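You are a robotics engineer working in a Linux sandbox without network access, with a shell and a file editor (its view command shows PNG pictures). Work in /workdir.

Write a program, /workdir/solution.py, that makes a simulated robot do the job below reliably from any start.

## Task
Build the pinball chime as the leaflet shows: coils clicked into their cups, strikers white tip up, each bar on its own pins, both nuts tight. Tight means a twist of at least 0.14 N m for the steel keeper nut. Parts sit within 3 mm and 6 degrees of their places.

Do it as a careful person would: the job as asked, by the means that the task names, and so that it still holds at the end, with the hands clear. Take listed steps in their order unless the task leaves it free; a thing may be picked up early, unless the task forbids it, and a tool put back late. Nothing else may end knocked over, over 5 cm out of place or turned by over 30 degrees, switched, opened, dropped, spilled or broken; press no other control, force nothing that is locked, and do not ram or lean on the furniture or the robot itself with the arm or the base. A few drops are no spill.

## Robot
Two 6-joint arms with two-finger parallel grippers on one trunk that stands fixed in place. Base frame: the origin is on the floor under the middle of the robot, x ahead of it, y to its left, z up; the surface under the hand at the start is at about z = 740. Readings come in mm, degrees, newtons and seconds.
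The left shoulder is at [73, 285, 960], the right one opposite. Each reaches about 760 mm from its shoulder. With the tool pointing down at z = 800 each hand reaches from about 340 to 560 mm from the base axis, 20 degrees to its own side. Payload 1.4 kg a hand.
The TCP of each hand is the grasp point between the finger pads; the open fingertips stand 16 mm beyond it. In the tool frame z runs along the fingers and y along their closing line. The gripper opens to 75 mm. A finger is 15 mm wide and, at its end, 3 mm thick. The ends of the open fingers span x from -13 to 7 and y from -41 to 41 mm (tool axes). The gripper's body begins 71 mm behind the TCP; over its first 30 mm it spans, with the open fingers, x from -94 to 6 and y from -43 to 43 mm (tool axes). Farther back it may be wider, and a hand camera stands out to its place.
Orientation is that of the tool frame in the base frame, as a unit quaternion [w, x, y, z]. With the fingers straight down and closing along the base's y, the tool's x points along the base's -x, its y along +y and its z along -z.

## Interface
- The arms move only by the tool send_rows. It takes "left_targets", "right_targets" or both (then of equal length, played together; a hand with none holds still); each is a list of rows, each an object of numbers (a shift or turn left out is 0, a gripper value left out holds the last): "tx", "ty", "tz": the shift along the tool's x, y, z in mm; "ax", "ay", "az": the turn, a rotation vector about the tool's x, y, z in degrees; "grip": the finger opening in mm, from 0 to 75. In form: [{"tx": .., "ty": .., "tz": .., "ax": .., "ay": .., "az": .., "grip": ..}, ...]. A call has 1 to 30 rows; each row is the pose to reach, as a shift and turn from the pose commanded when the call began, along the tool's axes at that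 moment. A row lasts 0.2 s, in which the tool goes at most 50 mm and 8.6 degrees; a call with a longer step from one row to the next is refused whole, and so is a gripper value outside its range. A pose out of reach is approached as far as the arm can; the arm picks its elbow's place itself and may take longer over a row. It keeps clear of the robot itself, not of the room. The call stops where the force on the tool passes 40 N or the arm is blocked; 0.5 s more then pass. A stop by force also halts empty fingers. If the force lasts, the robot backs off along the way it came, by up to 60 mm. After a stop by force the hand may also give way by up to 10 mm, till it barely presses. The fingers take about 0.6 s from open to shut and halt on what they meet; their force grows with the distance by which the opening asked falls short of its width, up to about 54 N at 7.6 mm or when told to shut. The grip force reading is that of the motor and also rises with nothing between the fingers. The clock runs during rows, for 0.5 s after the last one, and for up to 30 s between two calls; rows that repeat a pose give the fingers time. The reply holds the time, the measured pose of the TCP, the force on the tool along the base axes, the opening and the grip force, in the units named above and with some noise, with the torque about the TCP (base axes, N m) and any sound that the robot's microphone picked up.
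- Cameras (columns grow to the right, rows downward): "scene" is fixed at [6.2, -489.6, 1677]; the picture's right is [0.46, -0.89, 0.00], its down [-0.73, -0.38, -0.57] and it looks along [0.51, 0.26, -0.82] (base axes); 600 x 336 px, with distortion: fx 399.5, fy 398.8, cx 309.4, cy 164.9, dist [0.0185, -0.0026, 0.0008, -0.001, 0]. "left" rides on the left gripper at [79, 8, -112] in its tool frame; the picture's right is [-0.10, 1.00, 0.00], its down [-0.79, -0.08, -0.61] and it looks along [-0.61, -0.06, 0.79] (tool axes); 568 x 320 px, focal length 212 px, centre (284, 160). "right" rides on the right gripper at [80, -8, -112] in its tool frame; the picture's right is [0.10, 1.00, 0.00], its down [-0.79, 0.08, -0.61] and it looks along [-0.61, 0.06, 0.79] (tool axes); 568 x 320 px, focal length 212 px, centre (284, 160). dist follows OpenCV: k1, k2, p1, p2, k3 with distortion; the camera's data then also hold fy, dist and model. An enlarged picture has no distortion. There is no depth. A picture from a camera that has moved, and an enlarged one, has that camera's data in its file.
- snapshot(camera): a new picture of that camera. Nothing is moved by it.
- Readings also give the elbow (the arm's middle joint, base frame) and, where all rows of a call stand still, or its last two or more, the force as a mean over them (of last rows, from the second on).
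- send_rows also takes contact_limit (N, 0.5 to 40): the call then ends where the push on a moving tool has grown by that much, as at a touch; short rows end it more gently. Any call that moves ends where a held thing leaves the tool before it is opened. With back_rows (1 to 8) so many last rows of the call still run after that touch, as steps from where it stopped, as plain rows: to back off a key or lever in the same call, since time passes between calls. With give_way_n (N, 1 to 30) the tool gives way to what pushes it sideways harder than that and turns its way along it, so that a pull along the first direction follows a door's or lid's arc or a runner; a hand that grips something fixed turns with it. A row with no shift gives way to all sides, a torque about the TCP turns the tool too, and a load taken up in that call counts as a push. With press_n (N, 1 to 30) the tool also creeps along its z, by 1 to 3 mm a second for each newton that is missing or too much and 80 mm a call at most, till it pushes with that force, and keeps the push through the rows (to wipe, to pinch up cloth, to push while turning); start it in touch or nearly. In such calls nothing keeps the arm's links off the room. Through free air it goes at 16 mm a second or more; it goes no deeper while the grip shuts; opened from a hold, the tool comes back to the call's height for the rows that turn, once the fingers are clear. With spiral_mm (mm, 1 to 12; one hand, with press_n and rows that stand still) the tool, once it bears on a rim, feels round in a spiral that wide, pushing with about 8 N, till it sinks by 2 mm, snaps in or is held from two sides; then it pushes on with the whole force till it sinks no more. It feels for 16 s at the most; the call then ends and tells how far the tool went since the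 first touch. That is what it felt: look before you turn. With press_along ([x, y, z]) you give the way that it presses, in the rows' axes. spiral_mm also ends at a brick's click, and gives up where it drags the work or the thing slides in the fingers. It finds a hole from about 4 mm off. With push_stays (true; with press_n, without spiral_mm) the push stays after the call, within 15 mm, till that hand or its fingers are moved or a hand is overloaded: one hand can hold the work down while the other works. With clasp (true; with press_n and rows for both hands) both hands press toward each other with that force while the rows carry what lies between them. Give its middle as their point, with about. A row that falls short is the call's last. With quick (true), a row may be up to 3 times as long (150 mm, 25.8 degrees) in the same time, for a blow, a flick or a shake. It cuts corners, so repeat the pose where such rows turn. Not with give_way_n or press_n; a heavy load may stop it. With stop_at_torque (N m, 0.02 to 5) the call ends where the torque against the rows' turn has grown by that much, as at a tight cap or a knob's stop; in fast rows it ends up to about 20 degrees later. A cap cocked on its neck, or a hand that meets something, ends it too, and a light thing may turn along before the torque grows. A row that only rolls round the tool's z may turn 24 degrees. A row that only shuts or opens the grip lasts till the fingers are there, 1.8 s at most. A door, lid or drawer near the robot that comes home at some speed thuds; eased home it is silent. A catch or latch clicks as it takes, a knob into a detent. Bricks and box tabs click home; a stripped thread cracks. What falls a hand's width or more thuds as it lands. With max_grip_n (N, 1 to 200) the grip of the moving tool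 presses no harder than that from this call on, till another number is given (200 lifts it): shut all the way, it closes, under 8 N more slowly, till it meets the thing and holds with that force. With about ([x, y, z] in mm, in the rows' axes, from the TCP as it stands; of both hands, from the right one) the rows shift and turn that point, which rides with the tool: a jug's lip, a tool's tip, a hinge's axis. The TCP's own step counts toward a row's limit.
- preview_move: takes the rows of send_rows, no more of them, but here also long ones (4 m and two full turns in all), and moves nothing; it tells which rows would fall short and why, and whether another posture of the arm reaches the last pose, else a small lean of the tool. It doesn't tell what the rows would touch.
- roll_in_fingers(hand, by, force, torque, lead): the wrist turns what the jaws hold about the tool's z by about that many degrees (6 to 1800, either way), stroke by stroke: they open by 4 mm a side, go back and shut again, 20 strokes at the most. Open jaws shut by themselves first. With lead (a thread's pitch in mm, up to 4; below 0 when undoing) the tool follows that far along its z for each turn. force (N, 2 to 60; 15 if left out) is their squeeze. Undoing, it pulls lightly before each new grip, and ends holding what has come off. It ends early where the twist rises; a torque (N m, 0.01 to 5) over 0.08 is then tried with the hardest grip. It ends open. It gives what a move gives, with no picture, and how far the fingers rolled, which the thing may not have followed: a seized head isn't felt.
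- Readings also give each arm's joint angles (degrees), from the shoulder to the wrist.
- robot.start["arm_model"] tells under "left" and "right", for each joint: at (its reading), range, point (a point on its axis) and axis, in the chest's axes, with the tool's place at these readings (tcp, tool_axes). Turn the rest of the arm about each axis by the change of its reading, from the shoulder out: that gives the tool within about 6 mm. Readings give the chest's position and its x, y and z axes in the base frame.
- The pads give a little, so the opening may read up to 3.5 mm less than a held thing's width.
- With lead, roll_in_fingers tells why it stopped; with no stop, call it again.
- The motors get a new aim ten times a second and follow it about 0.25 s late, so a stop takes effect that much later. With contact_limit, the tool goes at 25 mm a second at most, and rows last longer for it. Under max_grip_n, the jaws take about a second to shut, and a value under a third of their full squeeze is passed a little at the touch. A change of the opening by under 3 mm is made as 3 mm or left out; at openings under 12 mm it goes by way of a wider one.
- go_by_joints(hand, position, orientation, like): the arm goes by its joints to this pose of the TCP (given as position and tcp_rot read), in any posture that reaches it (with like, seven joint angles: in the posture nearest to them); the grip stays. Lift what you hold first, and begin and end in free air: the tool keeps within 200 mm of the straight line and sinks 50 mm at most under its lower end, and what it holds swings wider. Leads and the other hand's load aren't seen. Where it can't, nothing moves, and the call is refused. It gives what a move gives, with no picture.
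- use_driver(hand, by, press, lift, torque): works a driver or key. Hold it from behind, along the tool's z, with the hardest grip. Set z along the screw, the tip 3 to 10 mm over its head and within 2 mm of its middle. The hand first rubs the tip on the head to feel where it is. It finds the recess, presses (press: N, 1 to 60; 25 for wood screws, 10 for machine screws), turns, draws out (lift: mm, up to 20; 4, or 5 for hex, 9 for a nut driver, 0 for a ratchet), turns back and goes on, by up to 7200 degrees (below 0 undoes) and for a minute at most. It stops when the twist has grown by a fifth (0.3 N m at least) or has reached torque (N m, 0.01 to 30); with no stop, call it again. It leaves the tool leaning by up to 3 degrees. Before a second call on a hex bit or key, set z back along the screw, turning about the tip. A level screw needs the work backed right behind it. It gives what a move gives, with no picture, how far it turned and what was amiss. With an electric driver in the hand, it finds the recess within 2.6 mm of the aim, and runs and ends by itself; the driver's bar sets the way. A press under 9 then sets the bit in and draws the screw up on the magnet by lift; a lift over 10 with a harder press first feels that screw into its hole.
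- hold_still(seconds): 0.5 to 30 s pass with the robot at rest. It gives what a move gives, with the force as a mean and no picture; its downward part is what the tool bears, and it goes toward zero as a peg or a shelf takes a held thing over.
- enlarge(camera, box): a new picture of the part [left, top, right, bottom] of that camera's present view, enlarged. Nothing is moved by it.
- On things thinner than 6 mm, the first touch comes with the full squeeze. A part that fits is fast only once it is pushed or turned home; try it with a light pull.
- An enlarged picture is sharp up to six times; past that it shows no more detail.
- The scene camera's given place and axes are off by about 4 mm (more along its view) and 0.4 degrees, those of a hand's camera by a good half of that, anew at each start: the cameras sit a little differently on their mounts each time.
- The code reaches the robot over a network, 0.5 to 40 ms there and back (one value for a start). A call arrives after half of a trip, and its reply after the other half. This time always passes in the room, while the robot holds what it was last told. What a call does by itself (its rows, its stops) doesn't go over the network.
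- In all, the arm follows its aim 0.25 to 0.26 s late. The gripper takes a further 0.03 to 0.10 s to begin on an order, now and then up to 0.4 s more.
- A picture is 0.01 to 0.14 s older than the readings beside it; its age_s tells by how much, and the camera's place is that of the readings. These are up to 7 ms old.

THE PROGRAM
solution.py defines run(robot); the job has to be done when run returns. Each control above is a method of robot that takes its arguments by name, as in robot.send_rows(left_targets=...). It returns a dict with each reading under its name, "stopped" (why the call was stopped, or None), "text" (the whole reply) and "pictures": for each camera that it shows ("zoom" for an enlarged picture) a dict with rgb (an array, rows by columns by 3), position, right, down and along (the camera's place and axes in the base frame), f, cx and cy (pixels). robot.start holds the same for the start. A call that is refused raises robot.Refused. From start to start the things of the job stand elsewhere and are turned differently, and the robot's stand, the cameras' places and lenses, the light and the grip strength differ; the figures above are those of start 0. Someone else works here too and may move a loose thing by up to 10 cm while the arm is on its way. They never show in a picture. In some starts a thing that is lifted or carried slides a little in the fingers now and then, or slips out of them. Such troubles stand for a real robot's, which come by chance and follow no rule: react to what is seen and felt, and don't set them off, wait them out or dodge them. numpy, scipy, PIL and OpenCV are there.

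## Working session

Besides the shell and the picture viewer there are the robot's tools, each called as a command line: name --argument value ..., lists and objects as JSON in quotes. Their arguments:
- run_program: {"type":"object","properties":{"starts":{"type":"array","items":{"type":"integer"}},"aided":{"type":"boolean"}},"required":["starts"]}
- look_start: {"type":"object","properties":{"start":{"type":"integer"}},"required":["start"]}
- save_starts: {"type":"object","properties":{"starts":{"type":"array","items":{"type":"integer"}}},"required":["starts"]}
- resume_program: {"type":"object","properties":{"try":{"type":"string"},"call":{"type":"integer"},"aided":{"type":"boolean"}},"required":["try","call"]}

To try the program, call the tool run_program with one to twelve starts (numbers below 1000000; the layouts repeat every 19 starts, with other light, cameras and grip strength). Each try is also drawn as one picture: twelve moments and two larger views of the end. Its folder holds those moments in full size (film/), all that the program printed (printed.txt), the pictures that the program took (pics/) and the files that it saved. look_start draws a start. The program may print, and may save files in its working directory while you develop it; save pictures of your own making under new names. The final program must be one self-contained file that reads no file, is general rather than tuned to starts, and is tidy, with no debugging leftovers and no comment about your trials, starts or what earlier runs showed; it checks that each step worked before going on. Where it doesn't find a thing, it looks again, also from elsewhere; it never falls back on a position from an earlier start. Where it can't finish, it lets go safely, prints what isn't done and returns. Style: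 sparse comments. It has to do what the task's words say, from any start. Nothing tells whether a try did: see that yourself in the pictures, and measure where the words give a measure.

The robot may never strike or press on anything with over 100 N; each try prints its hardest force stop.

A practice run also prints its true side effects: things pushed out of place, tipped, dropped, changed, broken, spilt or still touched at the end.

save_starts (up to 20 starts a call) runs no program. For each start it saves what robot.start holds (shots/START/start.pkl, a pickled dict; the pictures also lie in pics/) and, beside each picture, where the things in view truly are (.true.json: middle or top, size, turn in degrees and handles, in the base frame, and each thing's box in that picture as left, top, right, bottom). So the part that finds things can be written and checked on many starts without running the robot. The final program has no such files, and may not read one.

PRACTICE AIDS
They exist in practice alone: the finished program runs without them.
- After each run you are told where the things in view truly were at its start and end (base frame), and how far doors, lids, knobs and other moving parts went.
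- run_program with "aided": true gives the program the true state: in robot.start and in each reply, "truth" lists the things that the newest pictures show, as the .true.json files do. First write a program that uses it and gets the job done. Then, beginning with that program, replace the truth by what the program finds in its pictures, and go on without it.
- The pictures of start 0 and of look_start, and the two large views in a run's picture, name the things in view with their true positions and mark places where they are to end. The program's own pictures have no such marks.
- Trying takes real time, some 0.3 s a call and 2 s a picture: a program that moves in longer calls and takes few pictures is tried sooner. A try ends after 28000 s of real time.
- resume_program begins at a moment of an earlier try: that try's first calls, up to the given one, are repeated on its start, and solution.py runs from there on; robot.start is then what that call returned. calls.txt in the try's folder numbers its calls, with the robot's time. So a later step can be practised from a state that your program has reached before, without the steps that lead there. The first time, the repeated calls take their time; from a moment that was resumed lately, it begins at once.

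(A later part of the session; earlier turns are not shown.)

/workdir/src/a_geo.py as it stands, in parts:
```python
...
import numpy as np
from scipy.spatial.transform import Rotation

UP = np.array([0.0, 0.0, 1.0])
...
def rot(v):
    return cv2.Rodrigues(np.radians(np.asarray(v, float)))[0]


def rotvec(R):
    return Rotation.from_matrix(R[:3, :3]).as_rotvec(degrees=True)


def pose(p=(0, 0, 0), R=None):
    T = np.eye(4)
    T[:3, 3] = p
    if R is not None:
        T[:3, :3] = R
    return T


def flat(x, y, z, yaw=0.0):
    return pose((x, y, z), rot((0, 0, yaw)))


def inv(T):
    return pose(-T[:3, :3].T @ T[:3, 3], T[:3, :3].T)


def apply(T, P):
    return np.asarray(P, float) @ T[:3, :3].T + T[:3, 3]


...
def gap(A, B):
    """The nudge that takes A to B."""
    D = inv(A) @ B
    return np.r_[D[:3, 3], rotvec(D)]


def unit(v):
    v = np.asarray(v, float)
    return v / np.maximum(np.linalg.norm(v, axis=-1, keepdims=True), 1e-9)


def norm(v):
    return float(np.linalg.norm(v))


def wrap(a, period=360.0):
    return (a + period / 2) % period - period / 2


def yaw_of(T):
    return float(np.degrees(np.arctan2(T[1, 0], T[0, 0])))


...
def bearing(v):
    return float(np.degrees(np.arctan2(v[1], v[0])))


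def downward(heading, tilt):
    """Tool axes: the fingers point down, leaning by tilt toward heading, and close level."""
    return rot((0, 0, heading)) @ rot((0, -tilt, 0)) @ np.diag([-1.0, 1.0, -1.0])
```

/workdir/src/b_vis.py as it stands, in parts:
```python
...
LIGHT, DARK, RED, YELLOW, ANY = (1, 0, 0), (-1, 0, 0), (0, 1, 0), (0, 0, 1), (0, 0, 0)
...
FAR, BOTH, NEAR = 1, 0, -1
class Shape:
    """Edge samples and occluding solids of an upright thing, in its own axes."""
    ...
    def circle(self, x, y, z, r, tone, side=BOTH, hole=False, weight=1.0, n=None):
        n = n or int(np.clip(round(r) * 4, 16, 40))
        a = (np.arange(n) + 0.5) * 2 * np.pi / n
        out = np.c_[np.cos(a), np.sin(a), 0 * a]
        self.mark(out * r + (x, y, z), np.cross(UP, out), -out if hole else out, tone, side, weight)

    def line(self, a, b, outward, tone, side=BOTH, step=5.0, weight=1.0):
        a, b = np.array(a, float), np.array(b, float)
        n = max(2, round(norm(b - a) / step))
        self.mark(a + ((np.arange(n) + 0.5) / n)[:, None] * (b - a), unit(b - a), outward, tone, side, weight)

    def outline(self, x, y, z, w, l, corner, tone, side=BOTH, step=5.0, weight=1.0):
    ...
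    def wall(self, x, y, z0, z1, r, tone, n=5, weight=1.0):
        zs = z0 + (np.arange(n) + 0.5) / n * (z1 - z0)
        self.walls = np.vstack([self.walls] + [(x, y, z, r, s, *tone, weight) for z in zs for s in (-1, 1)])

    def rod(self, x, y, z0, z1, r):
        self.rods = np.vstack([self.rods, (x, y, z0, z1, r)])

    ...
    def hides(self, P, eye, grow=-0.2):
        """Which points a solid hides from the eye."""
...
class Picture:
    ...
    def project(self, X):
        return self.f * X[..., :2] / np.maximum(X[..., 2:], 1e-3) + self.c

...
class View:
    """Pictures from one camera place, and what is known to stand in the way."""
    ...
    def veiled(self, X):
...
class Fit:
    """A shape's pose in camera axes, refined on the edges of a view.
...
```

View /workdir/tmp/a.png

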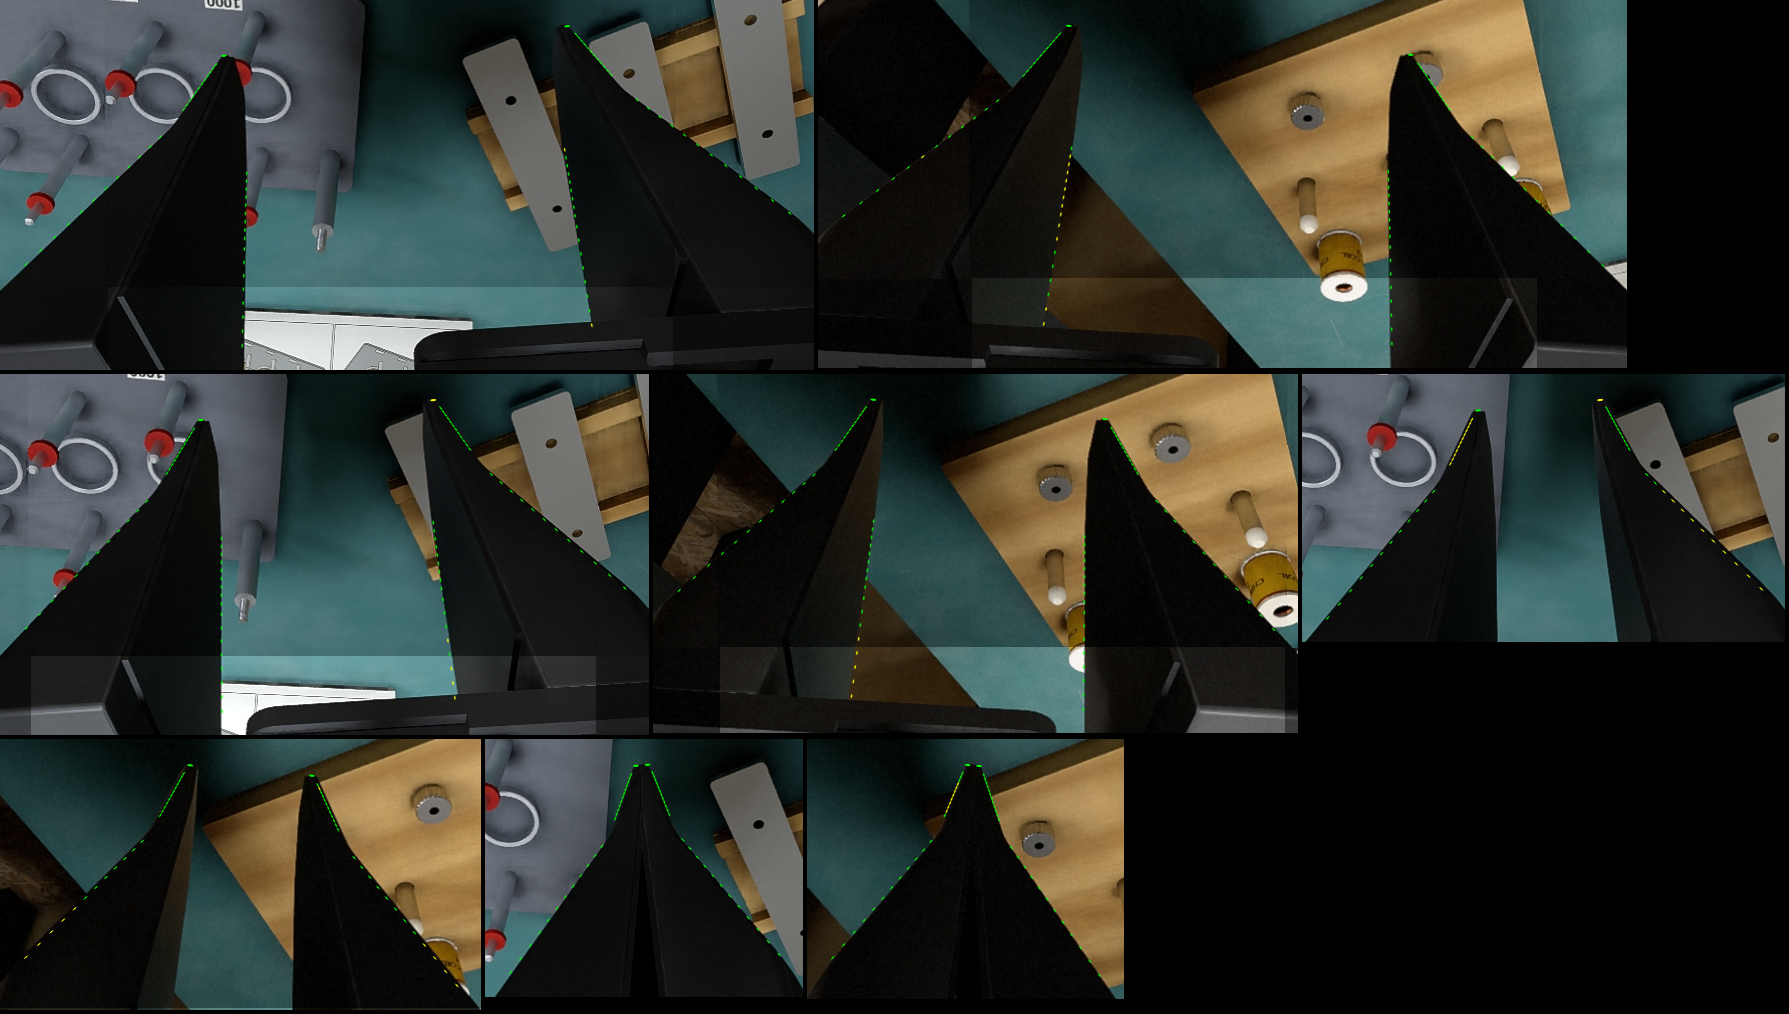

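```bash
cd /workdir; python3 - <<'EOF'
s=open('src/a_geo.py').read()
s=s.replace("from scipy.spatial.transform import Rotation\n","from scipy.spatial import ConvexHull\nfrom scipy.spatial.transform import Rotation\n")
s+='''
def heading_of(T):
    return bearing(T[:3, 1]) - 90


def tilt_of(T):
    return float(np.degrees(np.arctan2(-T[2, 0], -T[2, 2])))


def raised(T, dz):
    return pose((0, 0, dz)) @ T

'''
open('src/a_geo.py','w').write(s)
EOF
cat >> src/b_vis.py <<'EOF'

def seek(view, camera, shape, centre, reach, yaws, cell=2.0, count=4):
    """Likely poses of an upright shape within reach of centre, by edge matching on level planes."""
    eye = camera[:3, 3] - centre
    marks = shape.marks[shape.marks[:, 13] > 0]
    pad = int(np.hypot(marks[:, 0], marks[:, 1]).max() / cell) + 2
    n = int(reach / cell)
    grid = np.arange(-n - pad, n + pad + 1) * cell
    gx, gy = np.meshgrid(grid + centre[0], grid + centre[1])
    slopes, maps = {}, {}

    def response(z, tone, sector):
        if z not in slopes:
            X = apply(inv(camera), np.dstack([gx, gy, np.full(gx.shape, centre[2] + z)]))
            tones, which = view.tones(X)
            seen = np.where(view.veiled(X.reshape(-1, 3)).reshape(gx.shape), 0, which + 1).astype(np.uint8)
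            box = np.ones((3, 3), np.uint8)
            whole = (seen > 0) & (cv2.dilate(seen, box) == cv2.erode(seen, box))
            scale = whole[..., None] / (cv2.blur(tones[..., 0], (3, 3))[..., None] + 25) / 4
            slopes[z] = [(cv2.Sobel(tones, -1, *d) * scale).astype(np.float32) for d in ((1, 0), (0, 1))], seen > 0
        if (z, tone, sector) not in maps:
            (sx, sy), seen = slopes[z]
            c, s = np.float32(np.cos(sector * np.pi / 8)), np.float32(np.sin(sector * np.pi / 8))
            across, along = -(c * sx + s * sy), c * sy - s * sx
            if any(tone):
                r = across @ np.float32(tone) - 1.2 * np.abs(along @ np.float32(tone))
            else:
                w = np.float32((1, 0.5, 0.3))
                r = np.sqrt(across ** 2 @ w) - 1.2 * np.sqrt(along ** 2 @ w)
            r = cv2.dilate(np.clip(r * 120, 0, 12).astype(np.uint8), np.ones((3, 3), np.uint8))
            maps[z, tone, sector] = np.where(seen, r, 4).astype(np.uint16)
        return maps[z, tone, sector]

    best, turn = np.zeros((2 * n + 1,) * 2), np.zeros((2 * n + 1,) * 2)
    for yaw in yaws:
        R = rot((0, 0, yaw))
        local = R.T @ eye
        facing = np.sum(unit(marks[:, :3] - local) * marks[:, 6:9], 1)
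        m = marks[((marks[:, 12] == BOTH) | (facing * marks[:, 12] > 0))
                  & ~shape.hides(marks[:, :3] + 0.4 * marks[:, 6:9], local)]
        share = np.cumsum(m[:, 13])
        m = m[np.searchsorted(share, np.linspace(0, share[-1], 140, endpoint=False))]
        total = np.zeros(best.shape, np.uint16)
        for p, out, tone in zip(m[:, :3] @ R.T, m[:, 6:9] @ R.T, m[:, 9:12]):
            i, j = np.round(p[:2] / cell).astype(int) + pad
            r = response(round(p[2] / cell) * cell, tuple(tone), round(bearing(out) / 22.5) % 16)
            total += r[j:j + 2 * n + 1, i:i + 2 * n + 1]
        total = cv2.blur(total.astype(np.float32), (3, 3))
        turn, best = np.where(total > best, yaw, turn), np.maximum(total, best)
    found = []
    for _ in range(count):
        j, i = np.unravel_index(best.argmax(), best.shape)
        found.append(flat(centre[0] + (i - n) * cell, centre[1] + (j - n) * cell, centre[2], turn[j, i]))
        cv2.circle(best, (int(i), int(j)), int(3 + 4 / cell), 0, -1)
    return found

EOF
cat > src/c_parts.py <<'EOF'

# ---------------------------------------------------------------- the parts (mm; origins at their feet)

TABLE = 740.0
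PLATE, RING, GROMMET, PIN_TOP, SHOULDER, STUD_TOP = 6.0, 12.6, 66.2, 80.0, 72.7, 87.5
BLOCK_TOP, RAILS = 21.0, 14.0
BACK_ROW, STUD_X, THREAD_PITCH = 40.0, 100.0, 0.8
# Per note: its place across the frame, the length of its bar and the span of the bar's holes.
NOTES = {"long": (-56.0, 170.0, 94.0), "medium": (0.0, 150.0, 83.0), "short": (56.0, 130.0, 72.0)}
GREY = (0, 0, -1)
WHITE = (1, 0, -0.5)


def frame_shape(cups):
    s = Shape()
    s.box(0, 0, 0, PLATE, 230, 140)
    s.outline(0, 0, PLATE, 230, 140, 7, RED, FAR, 4)
    s.outline(0, 0, PLATE, 230, 140, 7, ANY, NEAR, 4)
    for name, (x, _, span) in NOTES.items():
        if name in cups:
            s.circle(x, BACK_ROW - span / 2, RING, 19.48, LIGHT)
            s.circle(x, BACK_ROW - span / 2, RING, 16.26, LIGHT, hole=True)
        s.rod(x, BACK_ROW - span / 2, PLATE, RING - 0.5, 16 if name in cups else 19.4)
        s.outline(x + 18.05, -61.94, PLATE, 20.34, 8.28, 0.5, LIGHT)
        for y in (BACK_ROW - span, BACK_ROW):
            s.rod(x, y, PLATE, GROMMET - 2.8, 4.5)
            s.wall(x, y, 22, GROMMET - 3, 4.5, ANY, weight=0.5)
            s.rod(x, y, GROMMET - 2.84, GROMMET, 6.78)
            s.circle(x, y, GROMMET, 6.78, RED, FAR)
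            s.circle(x, y, GROMMET - 2.84, 6.78, RED, NEAR)
            s.rod(x, y, GROMMET, PIN_TOP - 0.7, 2.5)
            s.wall(x, y, GROMMET, PIN_TOP - 1.5, 2.54, ANY, 6)
            s.circle(x, y, PIN_TOP - 0.94, 2.51, ANY, FAR)
    for x in (-STUD_X, STUD_X):
        s.rod(x, BACK_ROW, PLATE, SHOULDER, 6)
        s.wall(x, BACK_ROW, 22, SHOULDER, 6.0, ANY, 8)
        s.circle(x, BACK_ROW, SHOULDER, 6.0, ANY)
        s.rod(x, BACK_ROW, SHOULDER, STUD_TOP - 0.7, 2.4)
        s.wall(x, BACK_ROW, SHOULDER, STUD_TOP - 1.5, 2.42, ANY, 8)
        s.circle(x, BACK_ROW, STUD_TOP - 0.93, 2.5, ANY, FAR)
    return s


def block_shape():
    s = Shape()
    s.box(0, 0, 0, BLOCK_TOP, 190, 200)
    s.outline(0, 0, BLOCK_TOP, 190, 200, 6, YELLOW, FAR, 4)
    s.outline(0, 0, BLOCK_TOP, 190, 200, 6, ANY, NEAR, 4)
    s.outline(0, 0, 1, 190, 200, 6, YELLOW, NEAR, 6)
    return s


def coil_shape():
    s = Shape()
    s.rod(0, 0, 0, 37, 15.45)
    s.rod(0, 0, 37, 39.8, 15.9)
    s.circle(0, 0, 39.7, 15.9, LIGHT, FAR)
    s.circle(0, 0, 39.7, 5.65, LIGHT, hole=True)
    s.circle(0, 0, 37.0, 15.9, LIGHT, NEAR)
    s.wall(0, 0, 6, 34, 15.48, YELLOW, 12)
    s.circle(0, 0, 35.0, 15.48, (0, 1, -0.5), NEAR)
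    s.circle(0, 0, 5.1, 15.48, (0, -1, 0.5), NEAR)
    return s


def striker_shape():
    s = Shape()
    s.rod(0, 0, 0, 53, 5.45)
    s.wall(0, 0, 2, 47, 5.48, ANY, 24)
    s.wall(0, 0, 47.8, 52.3, 5.6, WHITE, 5)
    s.circle(0, 0, 47.7, 5.6, WHITE, NEAR)
    s.circle(0, 0, 55.8, 3.25, LIGHT, FAR)
    s.circle(0, 0, 0.7, 5.48, ANY, NEAR)
    return s


def nut_shape():
    s = Shape()
    s.rod(0, 0, 0, 13.3, 9.5)
    s.circle(0, 0, 13.3, 9.65, ANY)
    s.circle(0, 0, 13.3, 2.59, LIGHT, hole=True, weight=1.5)
    return s


def bar_shape(length, span):
    s = Shape()
    s.box(0, 0, 0, 4, 31.6, length - 2)
    s.outline(0, 0, 4, 32, length, 4, ANY, step=4)
    s.outline(0, 0, 0, 32, length, 4, ANY, NEAR, step=6, weight=0.5)
    s.marks[np.abs(s.marks[:, 7]) > 0.9, 13] *= 3
    for y in (-span / 2, span / 2):
        s.circle(0, y, 4, 2.98, LIGHT, hole=True, n=24)
    return s


def strip_shape():
    s = Shape()
    s.box(0, 0, 0, 5, 222, 19.6)
    s.outline(0, 0, 5, 224, 20, 4, RED, FAR, 4)
    s.outline(0, 0, 0, 224, 20, 4, RED, NEAR, 4)
    for x, r in ((-STUD_X, 2.95), (-56, 3.46), (0, 3.46), (56, 3.46), (STUD_X, 2.95)):
        s.circle(x, 0, 5, r, RED, hole=True, n=20)
    return s


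def finger_shape(width):
    """The fingers' outlines as a hand camera sees them, in tool axes."""
    s = Shape()
    for k in (-1, 1):
        for a, b, out, step in (((7.7, 2.25, 8.5), (7.7, 5.55, -9.5), (0, k, 0), 1.5),
                                ((7.9, 7.07, -16.5), (7.9, 20.9, -49.5), (0, k, 0), 3),
                                ((7.7, 1.0, 11.5), (7.7, 1.6, 11.5), UP, 0.05),
                                ((-17.4, 0, 0.5), (-26.5, 0, -14.5), (0, -k, 0), 2),
                                ((-26.5, 0, -14.5), (-39.5, 0, -34.5), (0, -k, 0), 3)):
            a, b = ((x, k * (width / 2 + u), z) for x, u, z in (a, b))
            s.line(a, b, out, DARK, step=step)
    return s


def hand_pieces(width):
    """Convex pieces of the fingers, then of the gripper's body and camera, in tool axes."""
    tip = [(8, 0, 12.5), (8, 2.5, 12.5), (5, 0, 16), (-7, 0, 16), (-7, 3, 16), (5, 3, 16)]
    knee = [(8, 0, -12), (8, 6.5, -12), (-26, 0, -12), (-26, 6.5, -12)]
    flare = [(8, 0, -45), (8, 20, -45), (-50, 0, -45), (-50, 20, -45)]
    root = [(8, 0, -71), (8, 26, -71), (8, 25, -56), (-94, 0, -71), (-94, 26, -71), (-94, 26, -60), (-94, 0, -60)]
    pieces = [np.array([(x, k * (width / 2 + u), z) for x, u, z in a + b], float)
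              for k in (-1, 1) for a, b in ((tip, knee), (knee, flare), (flare, root))]
    for xs, ys, zs in (((-94, 6), (-43, 43), (-101, -63)), ((-90, -2), (-50, 50), (-200, -80)),
                       ((62, 100), (-24, 24), (-136, -98))):
        pieces.append(np.array([(x, y, z) for x in xs for y in ys for z in zs], float))
    return pieces

EOF
cat > src/d_arm.py <<'EOF'

# ---------------------------------------------------------------- the arms

class Failed(Exception):
    pass


class Chain:
    """Kinematics of one arm."""
    JOINTS = [0, 1, 3, 4, 5, 6]

    def __init__(self, model, chest):
        self.zero, self.range, points, axes = (np.array(model[k], float)[self.JOINTS]
                                               for k in ("at", "range", "point", "axis"))
        self.points, self.axes = points + chest, unit(axes)
        U, _, V = np.linalg.svd(np.array(model["tool_axes"], float).T)
        self.tool = pose(np.array(model["tcp"]) + chest, U @ V)
        self.base = self.points[0]

    def forward(self, q):
        """The tool's pose and its Jacobian (base axes, per degree)."""
        R, t, axes, points = np.eye(3), np.zeros(3), np.zeros((6, 3)), np.zeros((6, 3))
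        for i in range(6):
            axes[i], points[i] = R @ self.axes[i], R @ self.points[i] + t
            R = R @ rot(self.axes[i] * (q[i] - self.zero[i]))
            t = points[i] - R @ self.points[i]
        T = pose(t, R) @ self.tool
        return T, np.vstack([np.radians(np.cross(axes, T[:3, 3] - points)).T, axes.T])

    def inverse(self, T):
        """Joint angles for a tool pose, or None; they are not held to the joints' ranges."""
        way = bearing(T[:3, 3] - self.base)
        q = np.array([way * self.axes[0, 2], 40, 70, 50, 90, 0])
        J, start = self.forward(q)[1], self.forward(q)[0]
        q[5] = wrap(heading_of(T) - heading_of(start)) * np.sign(J[5, 5])
        scale = np.array([1, 1, 1, 4, 4, 4.0])
        for _ in range(30):
            now, J = self.forward(q)
            e = np.r_[T[:3, 3] - now[:3, 3], np.degrees(cv2.Rodrigues(T[:3, :3] @ now[:3, :3].T)[0][:, 0])] * scale
            if np.abs(e).max() < 0.05:
                return q
            J = J * scale[:, None]
            d = np.linalg.solve(J.T @ J + 0.01 * np.eye(6), J.T @ e)
            q = q + d * min(1, 25 / np.abs(d).max())
            q[2] = max(q[2], 18)
        return None

    def room(self, q):
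        """Degrees left to the nearest joint limit, or to a nearly straight elbow."""
        if q is None:
            return -99.0
        return float(min((q - self.range[:, 0]).min(), (self.range[:, 1] - q).min(), q[2] - 24))


class Arm:
    """One arm. Poses are true ones: the readings corrected by joint errors learnt from the camera."""

    def __init__(self, robot, side, state):
        self.robot, self.side, self.state = robot, side, state
        self.chain = Chain(robot.start["arm_model"][side], np.array(robot.start["chest position"], float))
        picture = Picture(robot.start["pictures"][side])
        self.mount, self.lens = inv(self.read) @ picture.pose, picture
        self.errors = np.zeros(6)
        self.doubt = np.diag([1.0, 1.5, 1.5, 2.0, 2.0, 2.5, 6.0, 6.0, 1.0]) ** 2
        self.anchor, self.anchor_place = None, None
        self.load, self.held = None, None

    def reading(self, name):
        return self.state[f"{self.side}_{name}"]

    @property
    def read(self):
        w, x, y, z = self.reading("tcp_rot")
        return pose(self.reading("position"), Rotation.from_quat([x, y, z, w]).as_matrix())

    @property
    def joints(self):
        return np.array(self.reading("joint angles"), float)[Chain.JOINTS]

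    @property
    def width(self):
        return float(self.reading("grip_width"))

    @property
    def force(self):
        return np.array(self.reading("wrist_force"), float)

    @property
    def tool(self):
        q = self.joints
        return self.chain.forward(q + self.errors)[0] @ inv(self.chain.forward(q)[0]) @ self.read

    @property
    def camera(self):
        return self.tool @ self.mount

    def room(self, T):
        q = self.chain.inverse(T)
        return -99.0 if q is None else min(self.chain.room(q - self.errors), q[2] - 22)

    def as_read(self, T):
        """What the readings will be with the tool at T."""
        here = self.joints
        q = self.chain.inverse(T)
        q = here if q is None else q - self.errors
        slip = inv(self.chain.forward(here)[0]) @ self.read
        return self.chain.forward(q)[0] @ inv(self.chain.forward(q + self.errors)[0]) @ T @ pose() \
            if slip is None else self.chain.forward(q)[0] @ inv(self.chain.forward(q + self.errors)[0]) @ T

    def take(self, reply):
        self.state.update({k: v for k, v in reply.items() if k != "pictures"})
        return reply

    def send(self, steps, grip=None, **options):
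        rows = [dict(zip(("tx", "ty", "tz", "ax", "ay", "az"), map(float, d))) for d in steps]
        if grip is not None:
            for row in rows:
                row["grip"] = float(np.clip(grip, 0, 75))
        return self.take(self.robot.send_rows(**{self.side + "_targets": rows}, **options))

    def between(self, A, B, s):
        """Interpolates with the closing line level and the wrist turning the way its range allows."""
        ways = [bearing(T[:3, 3] - self.chain.base) for T in (A, B)]
        a, b = (way + wrap(heading_of(T) - way) for T, way in zip((A, B), ways))
        Ra, Rb = rot((0, 0, -a)) @ A[:3, :3], rot((0, 0, -b)) @ B[:3, :3]
        return pose(A[:3, 3] + s * (B[:3, 3] - A[:3, 3]),
                    rot((0, 0, a + s * (b - a))) @ Ra @ rot(s * rotvec(Ra.T @ Rb))), abs(b - a)

    def move(self, *goals, step=30.0, turn=7.0, grip=None, **options):
        """Goes through the poses in straight lines."""
        path, last = [], self.read
        for goal in map(self.as_read, goals):
            d = gap(last, goal)
            swing = max(norm(d[3:]), np.hypot(self.between(last, goal, 0)[1], tilt_of(goal) - tilt_of(last)))
            n = int(np.ceil(max(norm(d[:3]) / step, swing / turn, 1e-3) * 1.15))
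            s = np.arange(1, n + 1) / n
            path += [self.between(last, goal, k)[0] for k in 0.75 * s + 0.25 * (1 - np.cos(np.pi * s)) / 2]
            last = goal
        while path:
            start = self.read
            far = [k for k, T in enumerate(path) if k == 30 or norm(gap(start, T)[3:]) > 120]
            n = far[0] if far else len(path)
            reply = self.send([gap(start, T) for T in path[:n]], grip, **options)
            path = path[n:]
            if reply["stopped"]:
                break
        return reply

    def settle(self, goal, point=(0, 0, 0), within=0.4, tries=6, axes=(1, 1, 0.5)):
        """Works against the joints' friction until a point of the tool is where goal has it."""
        for _ in range(tries):
            off = apply(goal, point) - apply(self.tool, point)
            if norm(off * axes) < within and norm(gap(self.tool, goal)[3:]) < 0.6:
                return True
            self.move(goal)
        return False

    def jaws(self, width, force=None):
        options = {} if force is None else {"max_grip_n": force}
        return self.send([np.zeros(6)] * (2 if width > self.width else 4), width, **options)

    def wait(self, seconds=0.5):
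        return self.take(self.robot.hold_still(seconds=seconds))

    def look(self, *details, wide=False):
        """A view with one enlarged picture for each set of points (base frame)."""
        pictures, size = [], self.lens.size.astype(float)
        for points in details:
            X = apply(inv(self.camera), points)
            uv = np.clip(self.lens.project(X[X[:, 2] > 10]), 0, size)
            if not len(uv):
                continue
            span = size * np.clip((np.ptp(uv, axis=0) + 12).dot(np.diag(1 / size)).max(), 1 / 5.5, 1)
            if span[0] > 0.85 * size[0]:
                wide = True
                continue
            corner = np.clip((uv.min(0) + uv.max(0) - span) / 2, 0, size - span)
            box = [int(round(v)) for v in (*corner, *(corner + span))]
            pictures.append(Picture(self.robot.enlarge(camera=self.side, box=box)["pictures"]["zoom"]))
        if wide or not pictures:
            pictures.append(Picture(self.robot.snapshot(camera=self.side)["pictures"][self.side]))
        veil = []
        for piece in hand_pieces(self.width)[:-1]:
            X = apply(inv(self.mount), piece)
            u = X[:, :2] / np.maximum(X[:, 2:], 5)
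            u = (u[:, None] + 0.007 * np.array([(1, 1), (1, -1), (-1, 1), (-1, -1)])).reshape(-1, 2)
            veil.append(u[ConvexHull(u).vertices])
        return View(pictures, veil)

    def find_mount(self):
        """Measures where the camera sits, from its picture of the open fingers."""
        shape = finger_shape(self.width)
        tips = [apply(self.tool, shape.marks[shape.marks[:, 1] * k > 0, :3]) for k in (-1, 1)]
        view = View(self.look(*tips, wide=True).pictures)
        fit = Fit(View(view.pictures[:1]), shape, inv(self.mount), (3, 3, 3, 0.01, 0.01, 0.01), 6)
        fit = Fit(view, shape, fit.T, (2, 2, 2, 0.01, 0.01, 0.01), 1.5)
        good = fit.score > 0.6 and norm(gap(inv(self.mount), fit.T)[:3]) < 12
        if good:
            self.mount = inv(fit.T)
        return good

    def learn(self, thing, fit):
        """Kalman step on the joint errors, from a sighting of a thing that stands level."""
        if self.anchor is not thing:
            self.anchor, self.anchor_place = thing, np.r_[thing.T[:2, 3], yaw_of(thing.T)]
            self.doubt[6:], self.doubt[:, 6:] = 0, 0
            self.doubt[6:, 6:] = np.diag([8.0, 8.0, 1.5]) ** 2
        self.doubt += np.diag([0.05] * 6 + [0.2, 0.2, 0.05]) ** 2
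        q, read = self.joints, self.read

        def mismatch(x):
            tool = self.chain.forward(q + x[:6])[0] @ inv(self.chain.forward(q)[0]) @ read
            return gap(tool @ self.mount @ fit.T, flat(x[6], x[7], thing.level, x[8]))

        x = np.r_[self.errors, self.anchor_place]
        r = mismatch(x)
        H = np.array([mismatch(x + 0.1 * e) - r for e in np.eye(9)]).T / 0.1
        noise = np.linalg.inv(fit.info + 1e-4 * np.eye(6)) + np.diag([1, 1, 1, 0.25, 0.25, 0.25]) ** 2
        if r @ np.linalg.solve(H @ self.doubt @ H.T + noise, r) > 25:
            self.doubt[6:, 6:] += np.diag([200.0, 200.0, 40.0]) ** 2
        S = H @ self.doubt @ H.T + noise
        if r @ np.linalg.solve(S, r) > 60:
            return
        K = self.doubt @ H.T @ np.linalg.inv(S)
        x -= K @ r
        self.doubt -= K @ H @ self.doubt
        self.errors, self.anchor_place = x[:6], x[6:]

EOF
python3 - <<'EOF'
s=open('/workdir/src/d_arm.py').read()
a=s.index("        here = self.joints\n        q = self.chain.inverse(T)"); b=s.index("    def take(self")
s=s[:a]+'''        q = self.chain.inverse(T)
        q = self.joints if q is None else q - self.errors
        return self.chain.forward(q)[0] @ inv(self.chain.forward(q + self.errors)[0]) @ T

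'''+s[b:]
s=s.replace("        J, start = self.forward(q)[1], self.forward(q)[0]\n","        start, J = self.forward(q)\n")
open('/workdir/src/d_arm.py','w').write(s)
EOF
cat > hook.py <<'EOF'

# ---- development hooks
import pickle as _pk, time as _tm, traceback as _tb
np.set_printoptions(precision=2,suppress=True,linewidth=220)
class Rec:
    def __init__(s,robot,verbose=True):
        s._r=robot;s.start=robot.start;s.Refused=robot.Refused;s.n=0;s.verbose=verbose;s.truth={};s._t(robot.start)
    def _t(s,r):
        for t in r.get('truth',[]) or []:
            s.truth.setdefault(t['name'],[])
        s.last_truth=r.get('truth') or getattr(s,'last_truth',[])
    def __getattr__(s,name):
        f=getattr(s._r,name)
        def g(**k):
            r=f(**k);s.n+=1;s._t(r)
            if s.verbose and name not in('snapshot','enlarge'):
                known=('left_','right_','chest ','time_s')
                extra=[l for l in r['text'].split('\n') if not l.startswith(known) and 'joints allow' not in l]
                opts={a:b for a,b in k.items() if not a.endswith('_targets') and a!='seconds'}
                h='left' if 'left_targets' in k or k.get('hand')=='left' else 'right'
                if extra or r['stopped'] or (opts and set(opts)!={'max_grip_n'}) or s.verbose>1:
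                    print(f'   #{s.n} t={r.get("time_s")} {name} {h} {opts} p={r.get(h+"_position")} F={r.get(h+"_wrist_force")} M={r.get(h+"_torque")} w={r.get(h+"_grip_width")} gf={r.get(h+"_grip_force")}',r['stopped'],extra)
            return r
        return g
EOF
cat > e1.py <<'EOF'
class Th: pass
def run(robot):
    robot=Rec(robot);state={k:v for k,v in robot.start.items() if k!='pictures'}
    L,R=Arm(robot,'left',state),Arm(robot,'right',state)
    t=[t for t in robot.start['truth'] if t['name']=='chime frame'][0]
    F=Th();F.T=flat(*t['centre'][:2],TABLE,t['yaw']);F.level=TABLE;F.shape=frame_shape(NOTES)
    pts=np.array([(x,y,z) for x in(-115,115) for y in(-70,70) for z in (0,85)])
    def see(a,far=False):
        v=a.look(apply(F.T,pts),apply(a.tool,[(30,30,20),(-30,-30,0)]),wide=far)
        c=[F.T]
        if far: c=seek(v,a.camera,F.shape,F.T[:3,3],40,yaw_of(F.T)+np.arange(-8,9,2))
        f=max((Fit(v,F.shape,inv(a.camera)@T,(8,8,8,3,3,3) if far else (3,3,3,1,1,1),12 if far else 4) for T in c),key=lambda f:f.score)
        pre=gap(F.T,a.camera@f.T)
        a.learn(F,f);F.T=a.camera@f.T
        print('see',round(f.score,2),f.count,'innov',pre,'->',F.T[:3,3],rotvec(F.T),'err',a.errors,'sp',f.spread)
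        return f
    a=L
    m0=a.mount.copy()
    a.move(pose((450,130,900),downward(0,10)))
    print(a.find_mount(),gap(inv(m0),inv(a.mount)))
    see(a,True)
    for hd,tl,z in((-40,5,880),(40,5,880),(12,25,880),(12,10,900)):
        a.move(pose((470,100,z),downward(hd,tl)));see(a)
    a.jaws(0,20)
    for hd,tl in ((12,0),(12,15),(12,30),(12,-10)):
        P=apply(F.T,(-95,-35,PLATE))
        a.move(pose(P+(0,0,120),downward(hd,tl)))
        a.move(pose(P+(0,0,30),downward(hd,tl)));see(a);P=apply(F.T,(-95,-35,PLATE))
        a.settle(pose(P+(0,0,22),downward(hd,tl)));see(a)
        print('before',apply(inv(F.T),a.tool[:3,3]),a.force)
        for k in range(9):
            a.send([np.r_[a.tool[:3,:3].T@(0,0,-1.5),0,0,0]]);rd=a.read[:3,3]
            print('  down',k,apply(inv(F.T),a.tool[:3,3]),a.force)
        see(a);print('touch',tl,tilt_of(inv(F.T)@a.tool),apply(inv(F.T),a.tool[:3,3])-(0,0,PLATE),a.force)
        a.move(raised(a.tool,100))
    # does the frame slide?
    a.move(pose(apply(F.T,(-56,-54,130)),downward(12,0)),grip=30);see(a)
    a.move(pose(apply(F.T,(-56,-54,52)),downward(12,0)));see(a)
    a.settle(pose(apply(F.T,(-56,-54,52)),downward(12,0)));a.jaws(0,30);print('w',a.width)
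    for k in range(8):
        a.send([np.r_[a.tool[:3,:3].T@(-1.5,0,0),0,0,0]]);print('  pull',k,a.tool[:3,3],a.force)
        if norm(a.force)>16: break
    see(a)
    a.jaws(30);a.move(raised(a.tool,80));see(a)
EOF
cat > mk.sh <<'EOF'
#!/bin/sh
cd /workdir; cat src/*.py hook.py "$@" > solution.py; python3 -m py_compile solution.py
EOF
chmod +x mk.sh; ./mk.sh e1.py
```

```text
(no output)
```

run_program --starts '[2]' --aided true

```text
start 2: the program ran to its end; ended at 99 s after 143 calls; force stops 0; side effects: none; picture: runs/006_start2/film.png
truly, at the start (base frame, mm): chime frame middle [502.0, 109.0, 784.0], turned -78.0 degrees; chime striker middle [542.0, -95.0, 773.0], turned -77.0 degrees; long chime bar middle [476.0, 335.0, 756.0], turned -48.0 degrees; chime striker middle [556.0, -156.0, 773.0], turned -77.0 degrees; medium chime bar middle [388.0, 433.0, 756.0], turned -48.0 degrees; chime striker middle [569.0, -216.0, 773.0], turned -77.0 degrees; short chime bar middle [432.0, 384.0, 756.0], turned -48.0 degrees; red keeper strip middle [332.0, 238.0, 756.0], turned -78.0 degrees; chime coil middle [608.0, -78.0, 781.0], turned -77.0 degrees; chime coil middle [622.0, -141.0, 781.0], turned -77.0 degrees; chime coil middle [636.0, -203.0, 781.0], turned -77.0 degrees; steel keeper nut middle [485.0, -136.0, 768.0], turned -77.0 degrees; steel keeper nut middle [500.0, -204.0, 768.0], turned -77.0 degrees; keeper rest middle [332.0, 238.0, 747.0], turned 12.0 degrees; chime bar rest middle [432.0, 384.0, 747.0], turned -48.0 degrees; chime parts block middle [556.0, -156.0, 750.0], turned -77.0 degrees
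truly, at the end (base frame, mm): chime frame middle [502.0, 109.0, 784.0], turned -78.0 degrees; chime striker middle [542.0, -95.0, 773.0], turned -77.0 degrees; long chime bar middle [476.0, 335.0, 756.0], turned -48.0 degrees; chime striker middle [556.0, -156.0, 773.0], turned -77.0 degrees; medium chime bar middle [388.0, 433.0, 756.0], turned -48.0 degrees; chime striker middle [569.0, -216.0, 773.0], turned -77.0 degrees; short chime bar middle [432.0, 384.0, 756.0], turned -48.0 degrees; red keeper strip middle [332.0, 238.0, 756.0], turned -78.0 degrees; chime coil middle [608.0, -78.0, 781.0], turned -77.0 degrees; chime coil middle [622.0, -141.0, 781.0], turned -77.0 degrees; chime coil middle [636.0, -203.0, 781.0], turned -77.0 degrees; steel keeper nut middle [485.0, -136.0, 768.0], turned -77.0 degrees; steel keeper nut middle [500.0, -204.0, 768.0], turned -77.0 degrees; keeper rest middle [332.0, 238.0, 747.0], turned 12.0 degrees; chime bar rest middle [432.0, 384.0, 747.0], turned -48.0 degrees; chime parts block middle [556.0, -156.0, 750.0], turned -77.0 degrees
M=[-0.02, -0.01, 0.0] w=30.0 gf=0.0 None ['stops so far: 2']
   #128 t=88.4 send_rows left {} p=[438.0, 148.1, 793.1] F=[-0.7, 0.1, 0.2] M=[-0.02, -0.02, 0.01] w=30.0 gf=0.0 None ['stops so far: 2']
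   #129 t=90.8 send_rows left {'max_grip_n': 30} p=[438.4, 150.1, 792.1] F=[0.1, 1.0, 0.6] M=[0.07, 0.02, 0.04] w=12.1 gf=28.2 None ['stops so far: 2']
w 12.1
   #130 t=91.6 send_rows left {} p=[437.8, 149.2, 792.4] F=[2.6, -1.2, 0.0] M=[-0.02, 0.05, -0.02] w=12.1 gf=28.7 None ['stops so far: 2']
  pull 0 [424.11 149.73 795.24] [ 2.6 -1.2  0. ]
   #131 t=92.3 send_rows left {} p=[437.6, 149.0, 792.3] F=[1.7, -0.1, 0.5] M=[0.03, -0.01, 0.02] w=12.1 gf=28.3 None ['stops so far: 2']
  pull 1 [423.89 149.52 795.11] [ 1.7 -0.1  0.5]
   #132 t=93.1 send_rows left {} p=[437.5, 148.5, 792.4] F=[3.0, -0.1, -0.3] M=[0.0, 0.06, -0.02] w=12.1 gf=28.1 None ['stops so far: 2']
  pull 2 [423.69 149.06 795.12] [ 3.  -0.1 -0.3]
   #133 t=93.8 send_rows left {} p=[437.4, 148.4, 792.4] F=[2.1, -0.6, -0.1] M=[0.04, 0.03, -0.03] w=12.1 gf=28.3 None ['stops so far: 2']
  pull 3 [423.58 149.   795.08] [ 2.1 -0.6 -0.1]
   #134 t=94.5 send_rows left {} p=[437.5, 148.3, 792.5] F=[4.3, -0.7, -0.2] M=[-0.01, -0.02, -0.04] w=12.1 gf=28.0 None ['stops so far: 2']
  pull 4 [423.62 148.92 795.11] [ 4.3 -0.7 -0.2]
   #135 t=95.3 send_rows left {} p=[437.1, 148.3, 792.5] F=[3.1, 0.8, -0.2] M=[0.0, 0.07, -0.03] w=12.1 gf=28.2 None ['stops so far: 2']
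  pull 5 [423.19 148.91 795.09] [ 3.1  0.8 -0.2]
   #136 t=96.0 send_rows left {} p=[437.2, 148.2, 792.8] F=[6.7, -1.6, 0.0] M=[0.06, 0.09, -0.01] w=12.1 gf=28.3 None ['stops so far: 2']
  pull 6 [423.25 148.88 795.31] [ 6.7 -1.6  0. ]
   #137 t=96.8 send_rows left {} p=[436.9, 148.3, 792.5] F=[3.5, -0.5, 0.8] M=[0.03, 0.03, -0.05] w=12.1 gf=28.0 None ['stops so far: 2']
  pull 7 [422.91 148.98 794.98] [ 3.5 -0.5  0.8]
see 0.9 528 innov [-0.11 -2.22  0.27 -0.43 -0.18 -0.  ] -> [487.39 105.47 742.68] [ -0.72  -0.09 -77.56] err [-0.35 -1.5   2.58  0.59 -1.27  3.28] sp [0.08 0.12 0.12 0.09 0.06 0.06]
   #140 t=98.0 send_rows left {} p=[429.9, 148.7, 793.0] F=[1.9, -1.2, -0.8] M=[0.01, -0.02, -0.03] w=30.0 gf=0.0 None ['stops so far: 2']
   #141 t=99.4 send_rows left {} p=[426.1, 150.8, 871.6] F=[0.1, -0.6, -0.7] M=[0.02, -0.01, 0.01] w=30.0 gf=0.1 None ['stops so far: 2']
see 0.91 710 innov [ 0.05  2.25 -0.54  0.24  0.04  0.04] -> [488.81 106.57 741.34] [ -0.43  -0.11 -77.51] err [-0.34 -1.57  2.86  0.47 -1.18  3.31] sp [0.08 0.13 0.17 0.09 0.07 0.05]
```

```bash
cd /workdir; grep -v "\['stops so far: [0-9]*'\]$" runs/006_start2/printed.txt | cut -c1-330 | head -90; ls runs/006_start2/pics | tail -5; cat runs/006_start2/calls.txt | sed -n 28,50p | tr '\n' ';'
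```

```text
True [-0.74  1.3   2.26  0.   -0.   -0.  ]
see 0.92 737 innov [ 4.96  5.06  3.24  1.97 -0.   -2.68] -> [498.21 108.68 739.96] [  0.06  -0.04 -78.55] err [-0.51  0.19  0.11  1.37 -0.82  1.76] sp [0.07 0.13 0.18 0.09 0.07 0.06]
see 0.9 805 innov [ 2.63 -1.79  0.09 -0.1  -0.16 -0.22] -> [497.47 107.11 740.02] [ -0.1   -0.06 -79.  ] err [-0.65  0.2   0.1   1.42 -0.81  1.38] sp [0.09 0.09 0.16 0.08 0.07 0.05]
see 0.92 804 innov [-2.85  2.01  0.96  0.34  0.11  0.18] -> [498.46 110.35 740.52] [  0.12  -0.1  -79.27] err [-0.7   0.31 -0.    1.49 -0.92  0.88] sp [0.07 0.1  0.14 0.08 0.07 0.05]
see 0.87 723 innov [ 1.32 -0.6   0.22  0.05  0.38  0.03] -> [496.89 108.35 740.32] [  0.25   0.06 -78.89] err [-0.66  0.13  0.37  1.35 -0.97  1.33] sp [0.07 0.15 0.14 0.08 0.07 0.06]
see 0.91 833 innov [-0.96  1.53 -0.12 -0.03 -0.25  0.11] -> [497.83 109.31 740.05] [  0.01  -0.07 -78.83] err [-0.62  0.18  0.31  1.42 -0.99  1.32] sp [0.06 0.11 0.15 0.09 0.07 0.05]
see 0.89 695 innov [-0.63 -3.88 -1.56 -0.18 -0.02 -0.06] -> [495.16 108.71 739.19] [ -0.09   0.01 -78.49] err [-0.55  0.19  0.1   1.57 -0.95  1.79] sp [0.1  0.1  0.11 0.07 0.05 0.04]
see 0.9 690 innov [ 0.96 -1.98 -4.89 -0.48  0.03 -0.23] -> [493.12 107.41 736.47] [ -0.34   0.1  -78.71] err [-0.55 -0.36  0.61  1.33 -0.95  1.8 ] sp [0.1  0.1  0.1  0.07 0.05 0.05]
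before [-94.42 -29.77  40.87] [-8.3  0.8 29.2]
  down 0 [-95.02 -30.88  39.24] [-9.1  0.9 28.1]
  down 1 [-95.34 -30.92  38.54] [-7.6  1.5 28.8]
  down 2 [-95.31 -31.21  37.85] [-8.3  1.5 29.7]
  down 3 [-95.06 -31.55  37.47] [-10.5   1.6  29.7]
  down 4 [-95.58 -31.26  37.38] [-12.5   2.3  30. ]
  down 5 [-94.96 -31.61  37.36] [-10.1   1.8  30.1]
  down 6 [-95.16 -31.51  37.17] [-8.5  0.4 31.3]
  down 7 [-94.97 -31.54  37.07] [-9.2  2.  31.1]
  down 8 [-94.95 -31.56  36.88] [-10.4   0.4  32.6]
see 0.89 692 innov [-0.54 -1.96 -4.84 -0.55  0.21  0.02] -> [491.58 107.35 734.8 ] [ -0.46   0.23 -78.66] err [-0.54 -1.02  1.08  1.09 -0.95  1.84] sp [0.1  0.1  0.11 0.07 0.06 0.05]
touch 0 1.4142576176689232 [-94.57 -29.96  35.09] [-10.4   0.4  32.6]
see 0.22 685 innov [-0.65  2.45 -0.67  1.38  0.47 -0.08] -> [494.23 107.63 735.84] [  0.89  -0.53 -78.45] err [-0.48 -1.25  1.12  1.19 -1.05  2.23] sp [0.13 0.21 0.15 0.16 0.1  0.07]
see 0.24 656 innov [-0.35  3.72 -0.64  0.73  1.05 -0.05] -> [496.83 107.75 736.6 ] [  1.88  -0.34 -78.08] err [-0.41 -1.58  1.47  1.2  -1.29  2.77] sp [0.14 0.21 0.15 0.17 0.1  0.08]
before [-95.51 -38.13  30.56] [-3.9  1.4 14.2]
  down 0 [-95.36 -38.29  30.45] [-3.9  2.2 15. ]
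  down 1 [-95.46 -38.27  30.25] [-4.3  1.5 16.8]
  down 2 [-95.35 -38.29  30.16] [-4.5  1.5 15.9]
  down 3 [-95.26 -38.3   30.16] [-5.   1.3 17.9]
  down 4 [-95.7  -38.1   30.06] [-5.2  1.5 19.9]
  down 5 [-95.44 -38.28  29.95] [-6.   1.5 19.4]
  down 6 [-95.46 -38.17  29.87] [-6.3  1.8 21. ]
  down 7 [-95.51 -38.18  29.66] [-7.8  1.6 21.7]
  down 8 [-95.67 -38.12  29.67] [-6.8  2.4 21.5]
see 0.22 648 innov [-0.35  2.63 -1.    0.2   0.51  0.34] -> [499.35 108.66 735.68] [  2.39  -0.06 -77.74] err [-0.41 -1.58  1.47  1.2  -1.29  2.77] sp [0.14 0.22 0.15 0.18 0.1  0.08]
touch 15 13.206294977202884 [-95.83 -40.08  23.97] [-6.8  2.4 21.5]
see 0.22 714 innov [ 0.18 -2.02  2.26 -1.26 -0.66  0.58] -> [497.09 107.19 738.83] [  0.66  -0.04 -76.83] err [-0.32 -1.79  1.7   1.14 -1.34  3.29] sp [0.13 0.24 0.12 0.17 0.09 0.09]
see 0.25 663 innov [ 1.51  1.48 -1.43 -0.69  0.09  1.17] -> [499.08 105.56 738.49] [  0.11   0.27 -75.54] err [-0.27 -1.96  1.83  1.04 -1.35  3.48] sp [0.17 0.31 0.15 0.18 0.09 0.08]
before [-96.88 -33.97  30.27] [-2.4  1.5  8.6]
  down 0 [-96.87 -33.97  30.17] [-2.   0.8  8.8]
  down 1 [-96.88 -33.96  29.87] [-3.3  0.7 13.4]
  down 2 [-96.89 -33.96  29.97] [-3.1  0.7 11.7]
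  down 3 [-96.88 -33.96  29.87] [-3.3  0.8 12.6]
  down 4 [-96.87 -33.85  29.78] [-5.3  1.8 14. ]
  down 5 [-96.96 -33.82  29.68] [-4.9  1.7 14.7]
  down 6 [-96.96 -33.86  29.44] [-5.3  0.8 16. ]
  down 7 [-96.96 -33.86  29.44] [-6.7  2.2 16.5]
  down 8 [-97.   -33.83  29.34] [-7.3  1.5 16.9]
see 0.24 652 innov [-1.1  -1.45 -0.   -0.34  0.11  0.07] -> [497.88 105.84 739.32] [ -0.09   0.4  -75.42] err [-0.24 -2.05  1.86  0.95 -1.35  3.57] sp [0.19 0.37 0.16 0.2  0.09 0.09]
touch 30 30.942488246866844 [-96.   -32.43  22.97] [-7.3  1.5 16.9]
see 0.4 675 innov [ 0.46  0.09  5.11  0.88  0.27 -1.62] -> [498.3  105.1  742.71] [  0.66   0.11 -77.08] err [-0.26 -1.64  1.55  0.99 -1.46  3.49] sp [0.14 0.11 0.22 0.11 0.1  0.05]
   #99 t=70.2 send_rows left {} p=[445.9, 191.2, 797.3] F=[0.2, 0.6, 1.2] M=[0.04, 0.04, 0.03] w=0.0 gf=0.0 stopped in row 1 (left hand): the arm was blocked (hand on something outside); the commanded pose is now the measured one ['stops so far: 1', 'stopped in row 1 (left hand): the arm was blocked (hand on something outside); 
see 0.88 671 innov [-1.11 -2.54 -5.04 -0.58 -0.68 -0.17] -> [495.57 105.85 738.62] [ -0.2   -0.12 -77.19] err [-0.26 -1.89  1.77  0.93 -1.41  3.58] sp [0.1  0.09 0.14 0.08 0.07 0.04]
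before [-91.79 -33.87  57.98] [-10.8  -0.2  34.3]
   #105 t=74.2 send_rows left {} p=[443.2, 191.3, 800.2] F=[0.4, 0.4, 0.2] M=[-0.03, 0.07, 0.01] w=0.0 gf=0.1 stopped in row 1 (left hand): the arm was blocked (hand on something outside); the commanded pose is now the measured one ['stops so far: 2', 'stopped in row 1 (left hand): the arm was blocked (hand on something outside)
  down 0 [-93.09 -40.12  71.47] [0.4 0.4 0.2]
  down 1 [-89.41 -33.15  68.3 ] [-1.3  0.3  4.6]
  down 2 [-89.76 -32.92  68.21] [-2.2 -0.1  4.1]
  down 3 [-89.86 -32.41  68.11] [1.1 0.  5.1]
  down 4 [-89.55 -32.57  67.81] [ 0.2 -0.6  5.2]
  down 5 [-89.85 -32.53  67.61] [-4.   0.1  6.2]
  down 6 [-89.55 -32.08  67.41] [-0.9 -0.5  5.9]
  down 7 [-89.45 -32.1   67.21] [-2.7 -1.3  7.5]
  down 8 [-89.53 -31.98  67.2 ] [-2.3  0.2  7.8]
see 0.35 679 innov [ 0.76  1.89  2.61  0.37  1.33 -0.06] -> [497.96 105.03 740.94] [  0.77   0.6  -77.44] err [-0.33 -1.65  1.48  0.97 -1.62  3.28] sp [0.14 0.11 0.22 0.11 0.1  0.05]
touch -10 -11.044861397421418 [-91.73 -33.56  56.7 ] [-2.3  0.2  7.8]
see 0.92 723 innov [ 1.79 -2.37  8.1   0.31 -1.94  0.03] -> [491.11 104.85 745.16] [ -0.36  -0.66 -77.36] err [-0.32 -1.97  2.83  0.49 -1.52  3.34] sp [0.07 0.11 0.16 0.09 0.06 0.05]
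see 0.9 590 innov [ 0.02 -1.42  0.08 -0.01 -0.01 -0.18] -> [488.97 105.28 743.38] [ -0.37  -0.35 -77.54] err [-0.33 -1.72  2.79  0.55 -1.42  3.33] sp [0.08 0.11 0.12 0.08 0.06 0.05]
w 12.1
  pull 0 [424.11 149.73 795.24] [ 2.6 -1.2  0. ]
  pull 1 [423.89 149.52 795.11] [ 1.7 -0.1  0.5]
  pull 2 [423.69 149.06 795.12] [ 3.  -0.1 -0.3]
  pull 3 [423.58 149.   795.08] [ 2.1 -0.6 -0.1]
  pull 4 [423.62 148.92 795.11] [ 4.3 -0.7 -0.2]
  pull 5 [423.19 148.91 795.09] [ 3.1  0.8 -0.2]
  pull 6 [423.25 148.88 795.31] [ 6.7 -1.6  0. ]
  pull 7 [422.91 148.98 794.98] [ 3.5 -0.5  0.8]
see 0.9 528 innov [-0.11 -2.22  0.27 -0.43 -0.18 -0.  ] -> [487.39 105.47 742.68] [ -0.72  -0.09 -77.56] err [-0.35 -1.5   2.58  0.59 -1.27  3.28] sp [0.08 0.12 0.12 0.09 0.06 0.06]
see 0.91 710 innov [ 0.05  2.25 -0.54  0.24  0.04  0.04] -> [488.81 106.57 741.34] [ -0.43  -0.11 -77.51] err [-0.34 -1.57  2.86  0.47 -1.18  3.31] sp [0.08 0.13 0.17 0.09 0.07 0.05]
155_zoom.png
159_zoom.json
159_zoom.png
160_zoom.json
160_zoom.png
28 23.1 s send_rows;29 23.9 s send_rows;30 24.6 s send_rows;31 24.6 s enlarge;32 24.7 s enlarge;33 25.5 s send_rows;34 26.2 s send_rows;35 26.9 s send_rows;36 27.7 s send_rows;37 28.4 s send_rows;38 29.2 s send_rows;39 29.9 s send_rows;40 30.6 s send_rows;41 31.4 s send_rows;42 31.4 s enlarge;43 31.4 s enlarge;44 32.8 s send_rows;45 34.2 s send_rows;46 35.5 s send_rows;47 35.5 s enlarge;48 35.6 s enlarge;49 36.4 s send_rows;50 37.1 s send_rows;
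```

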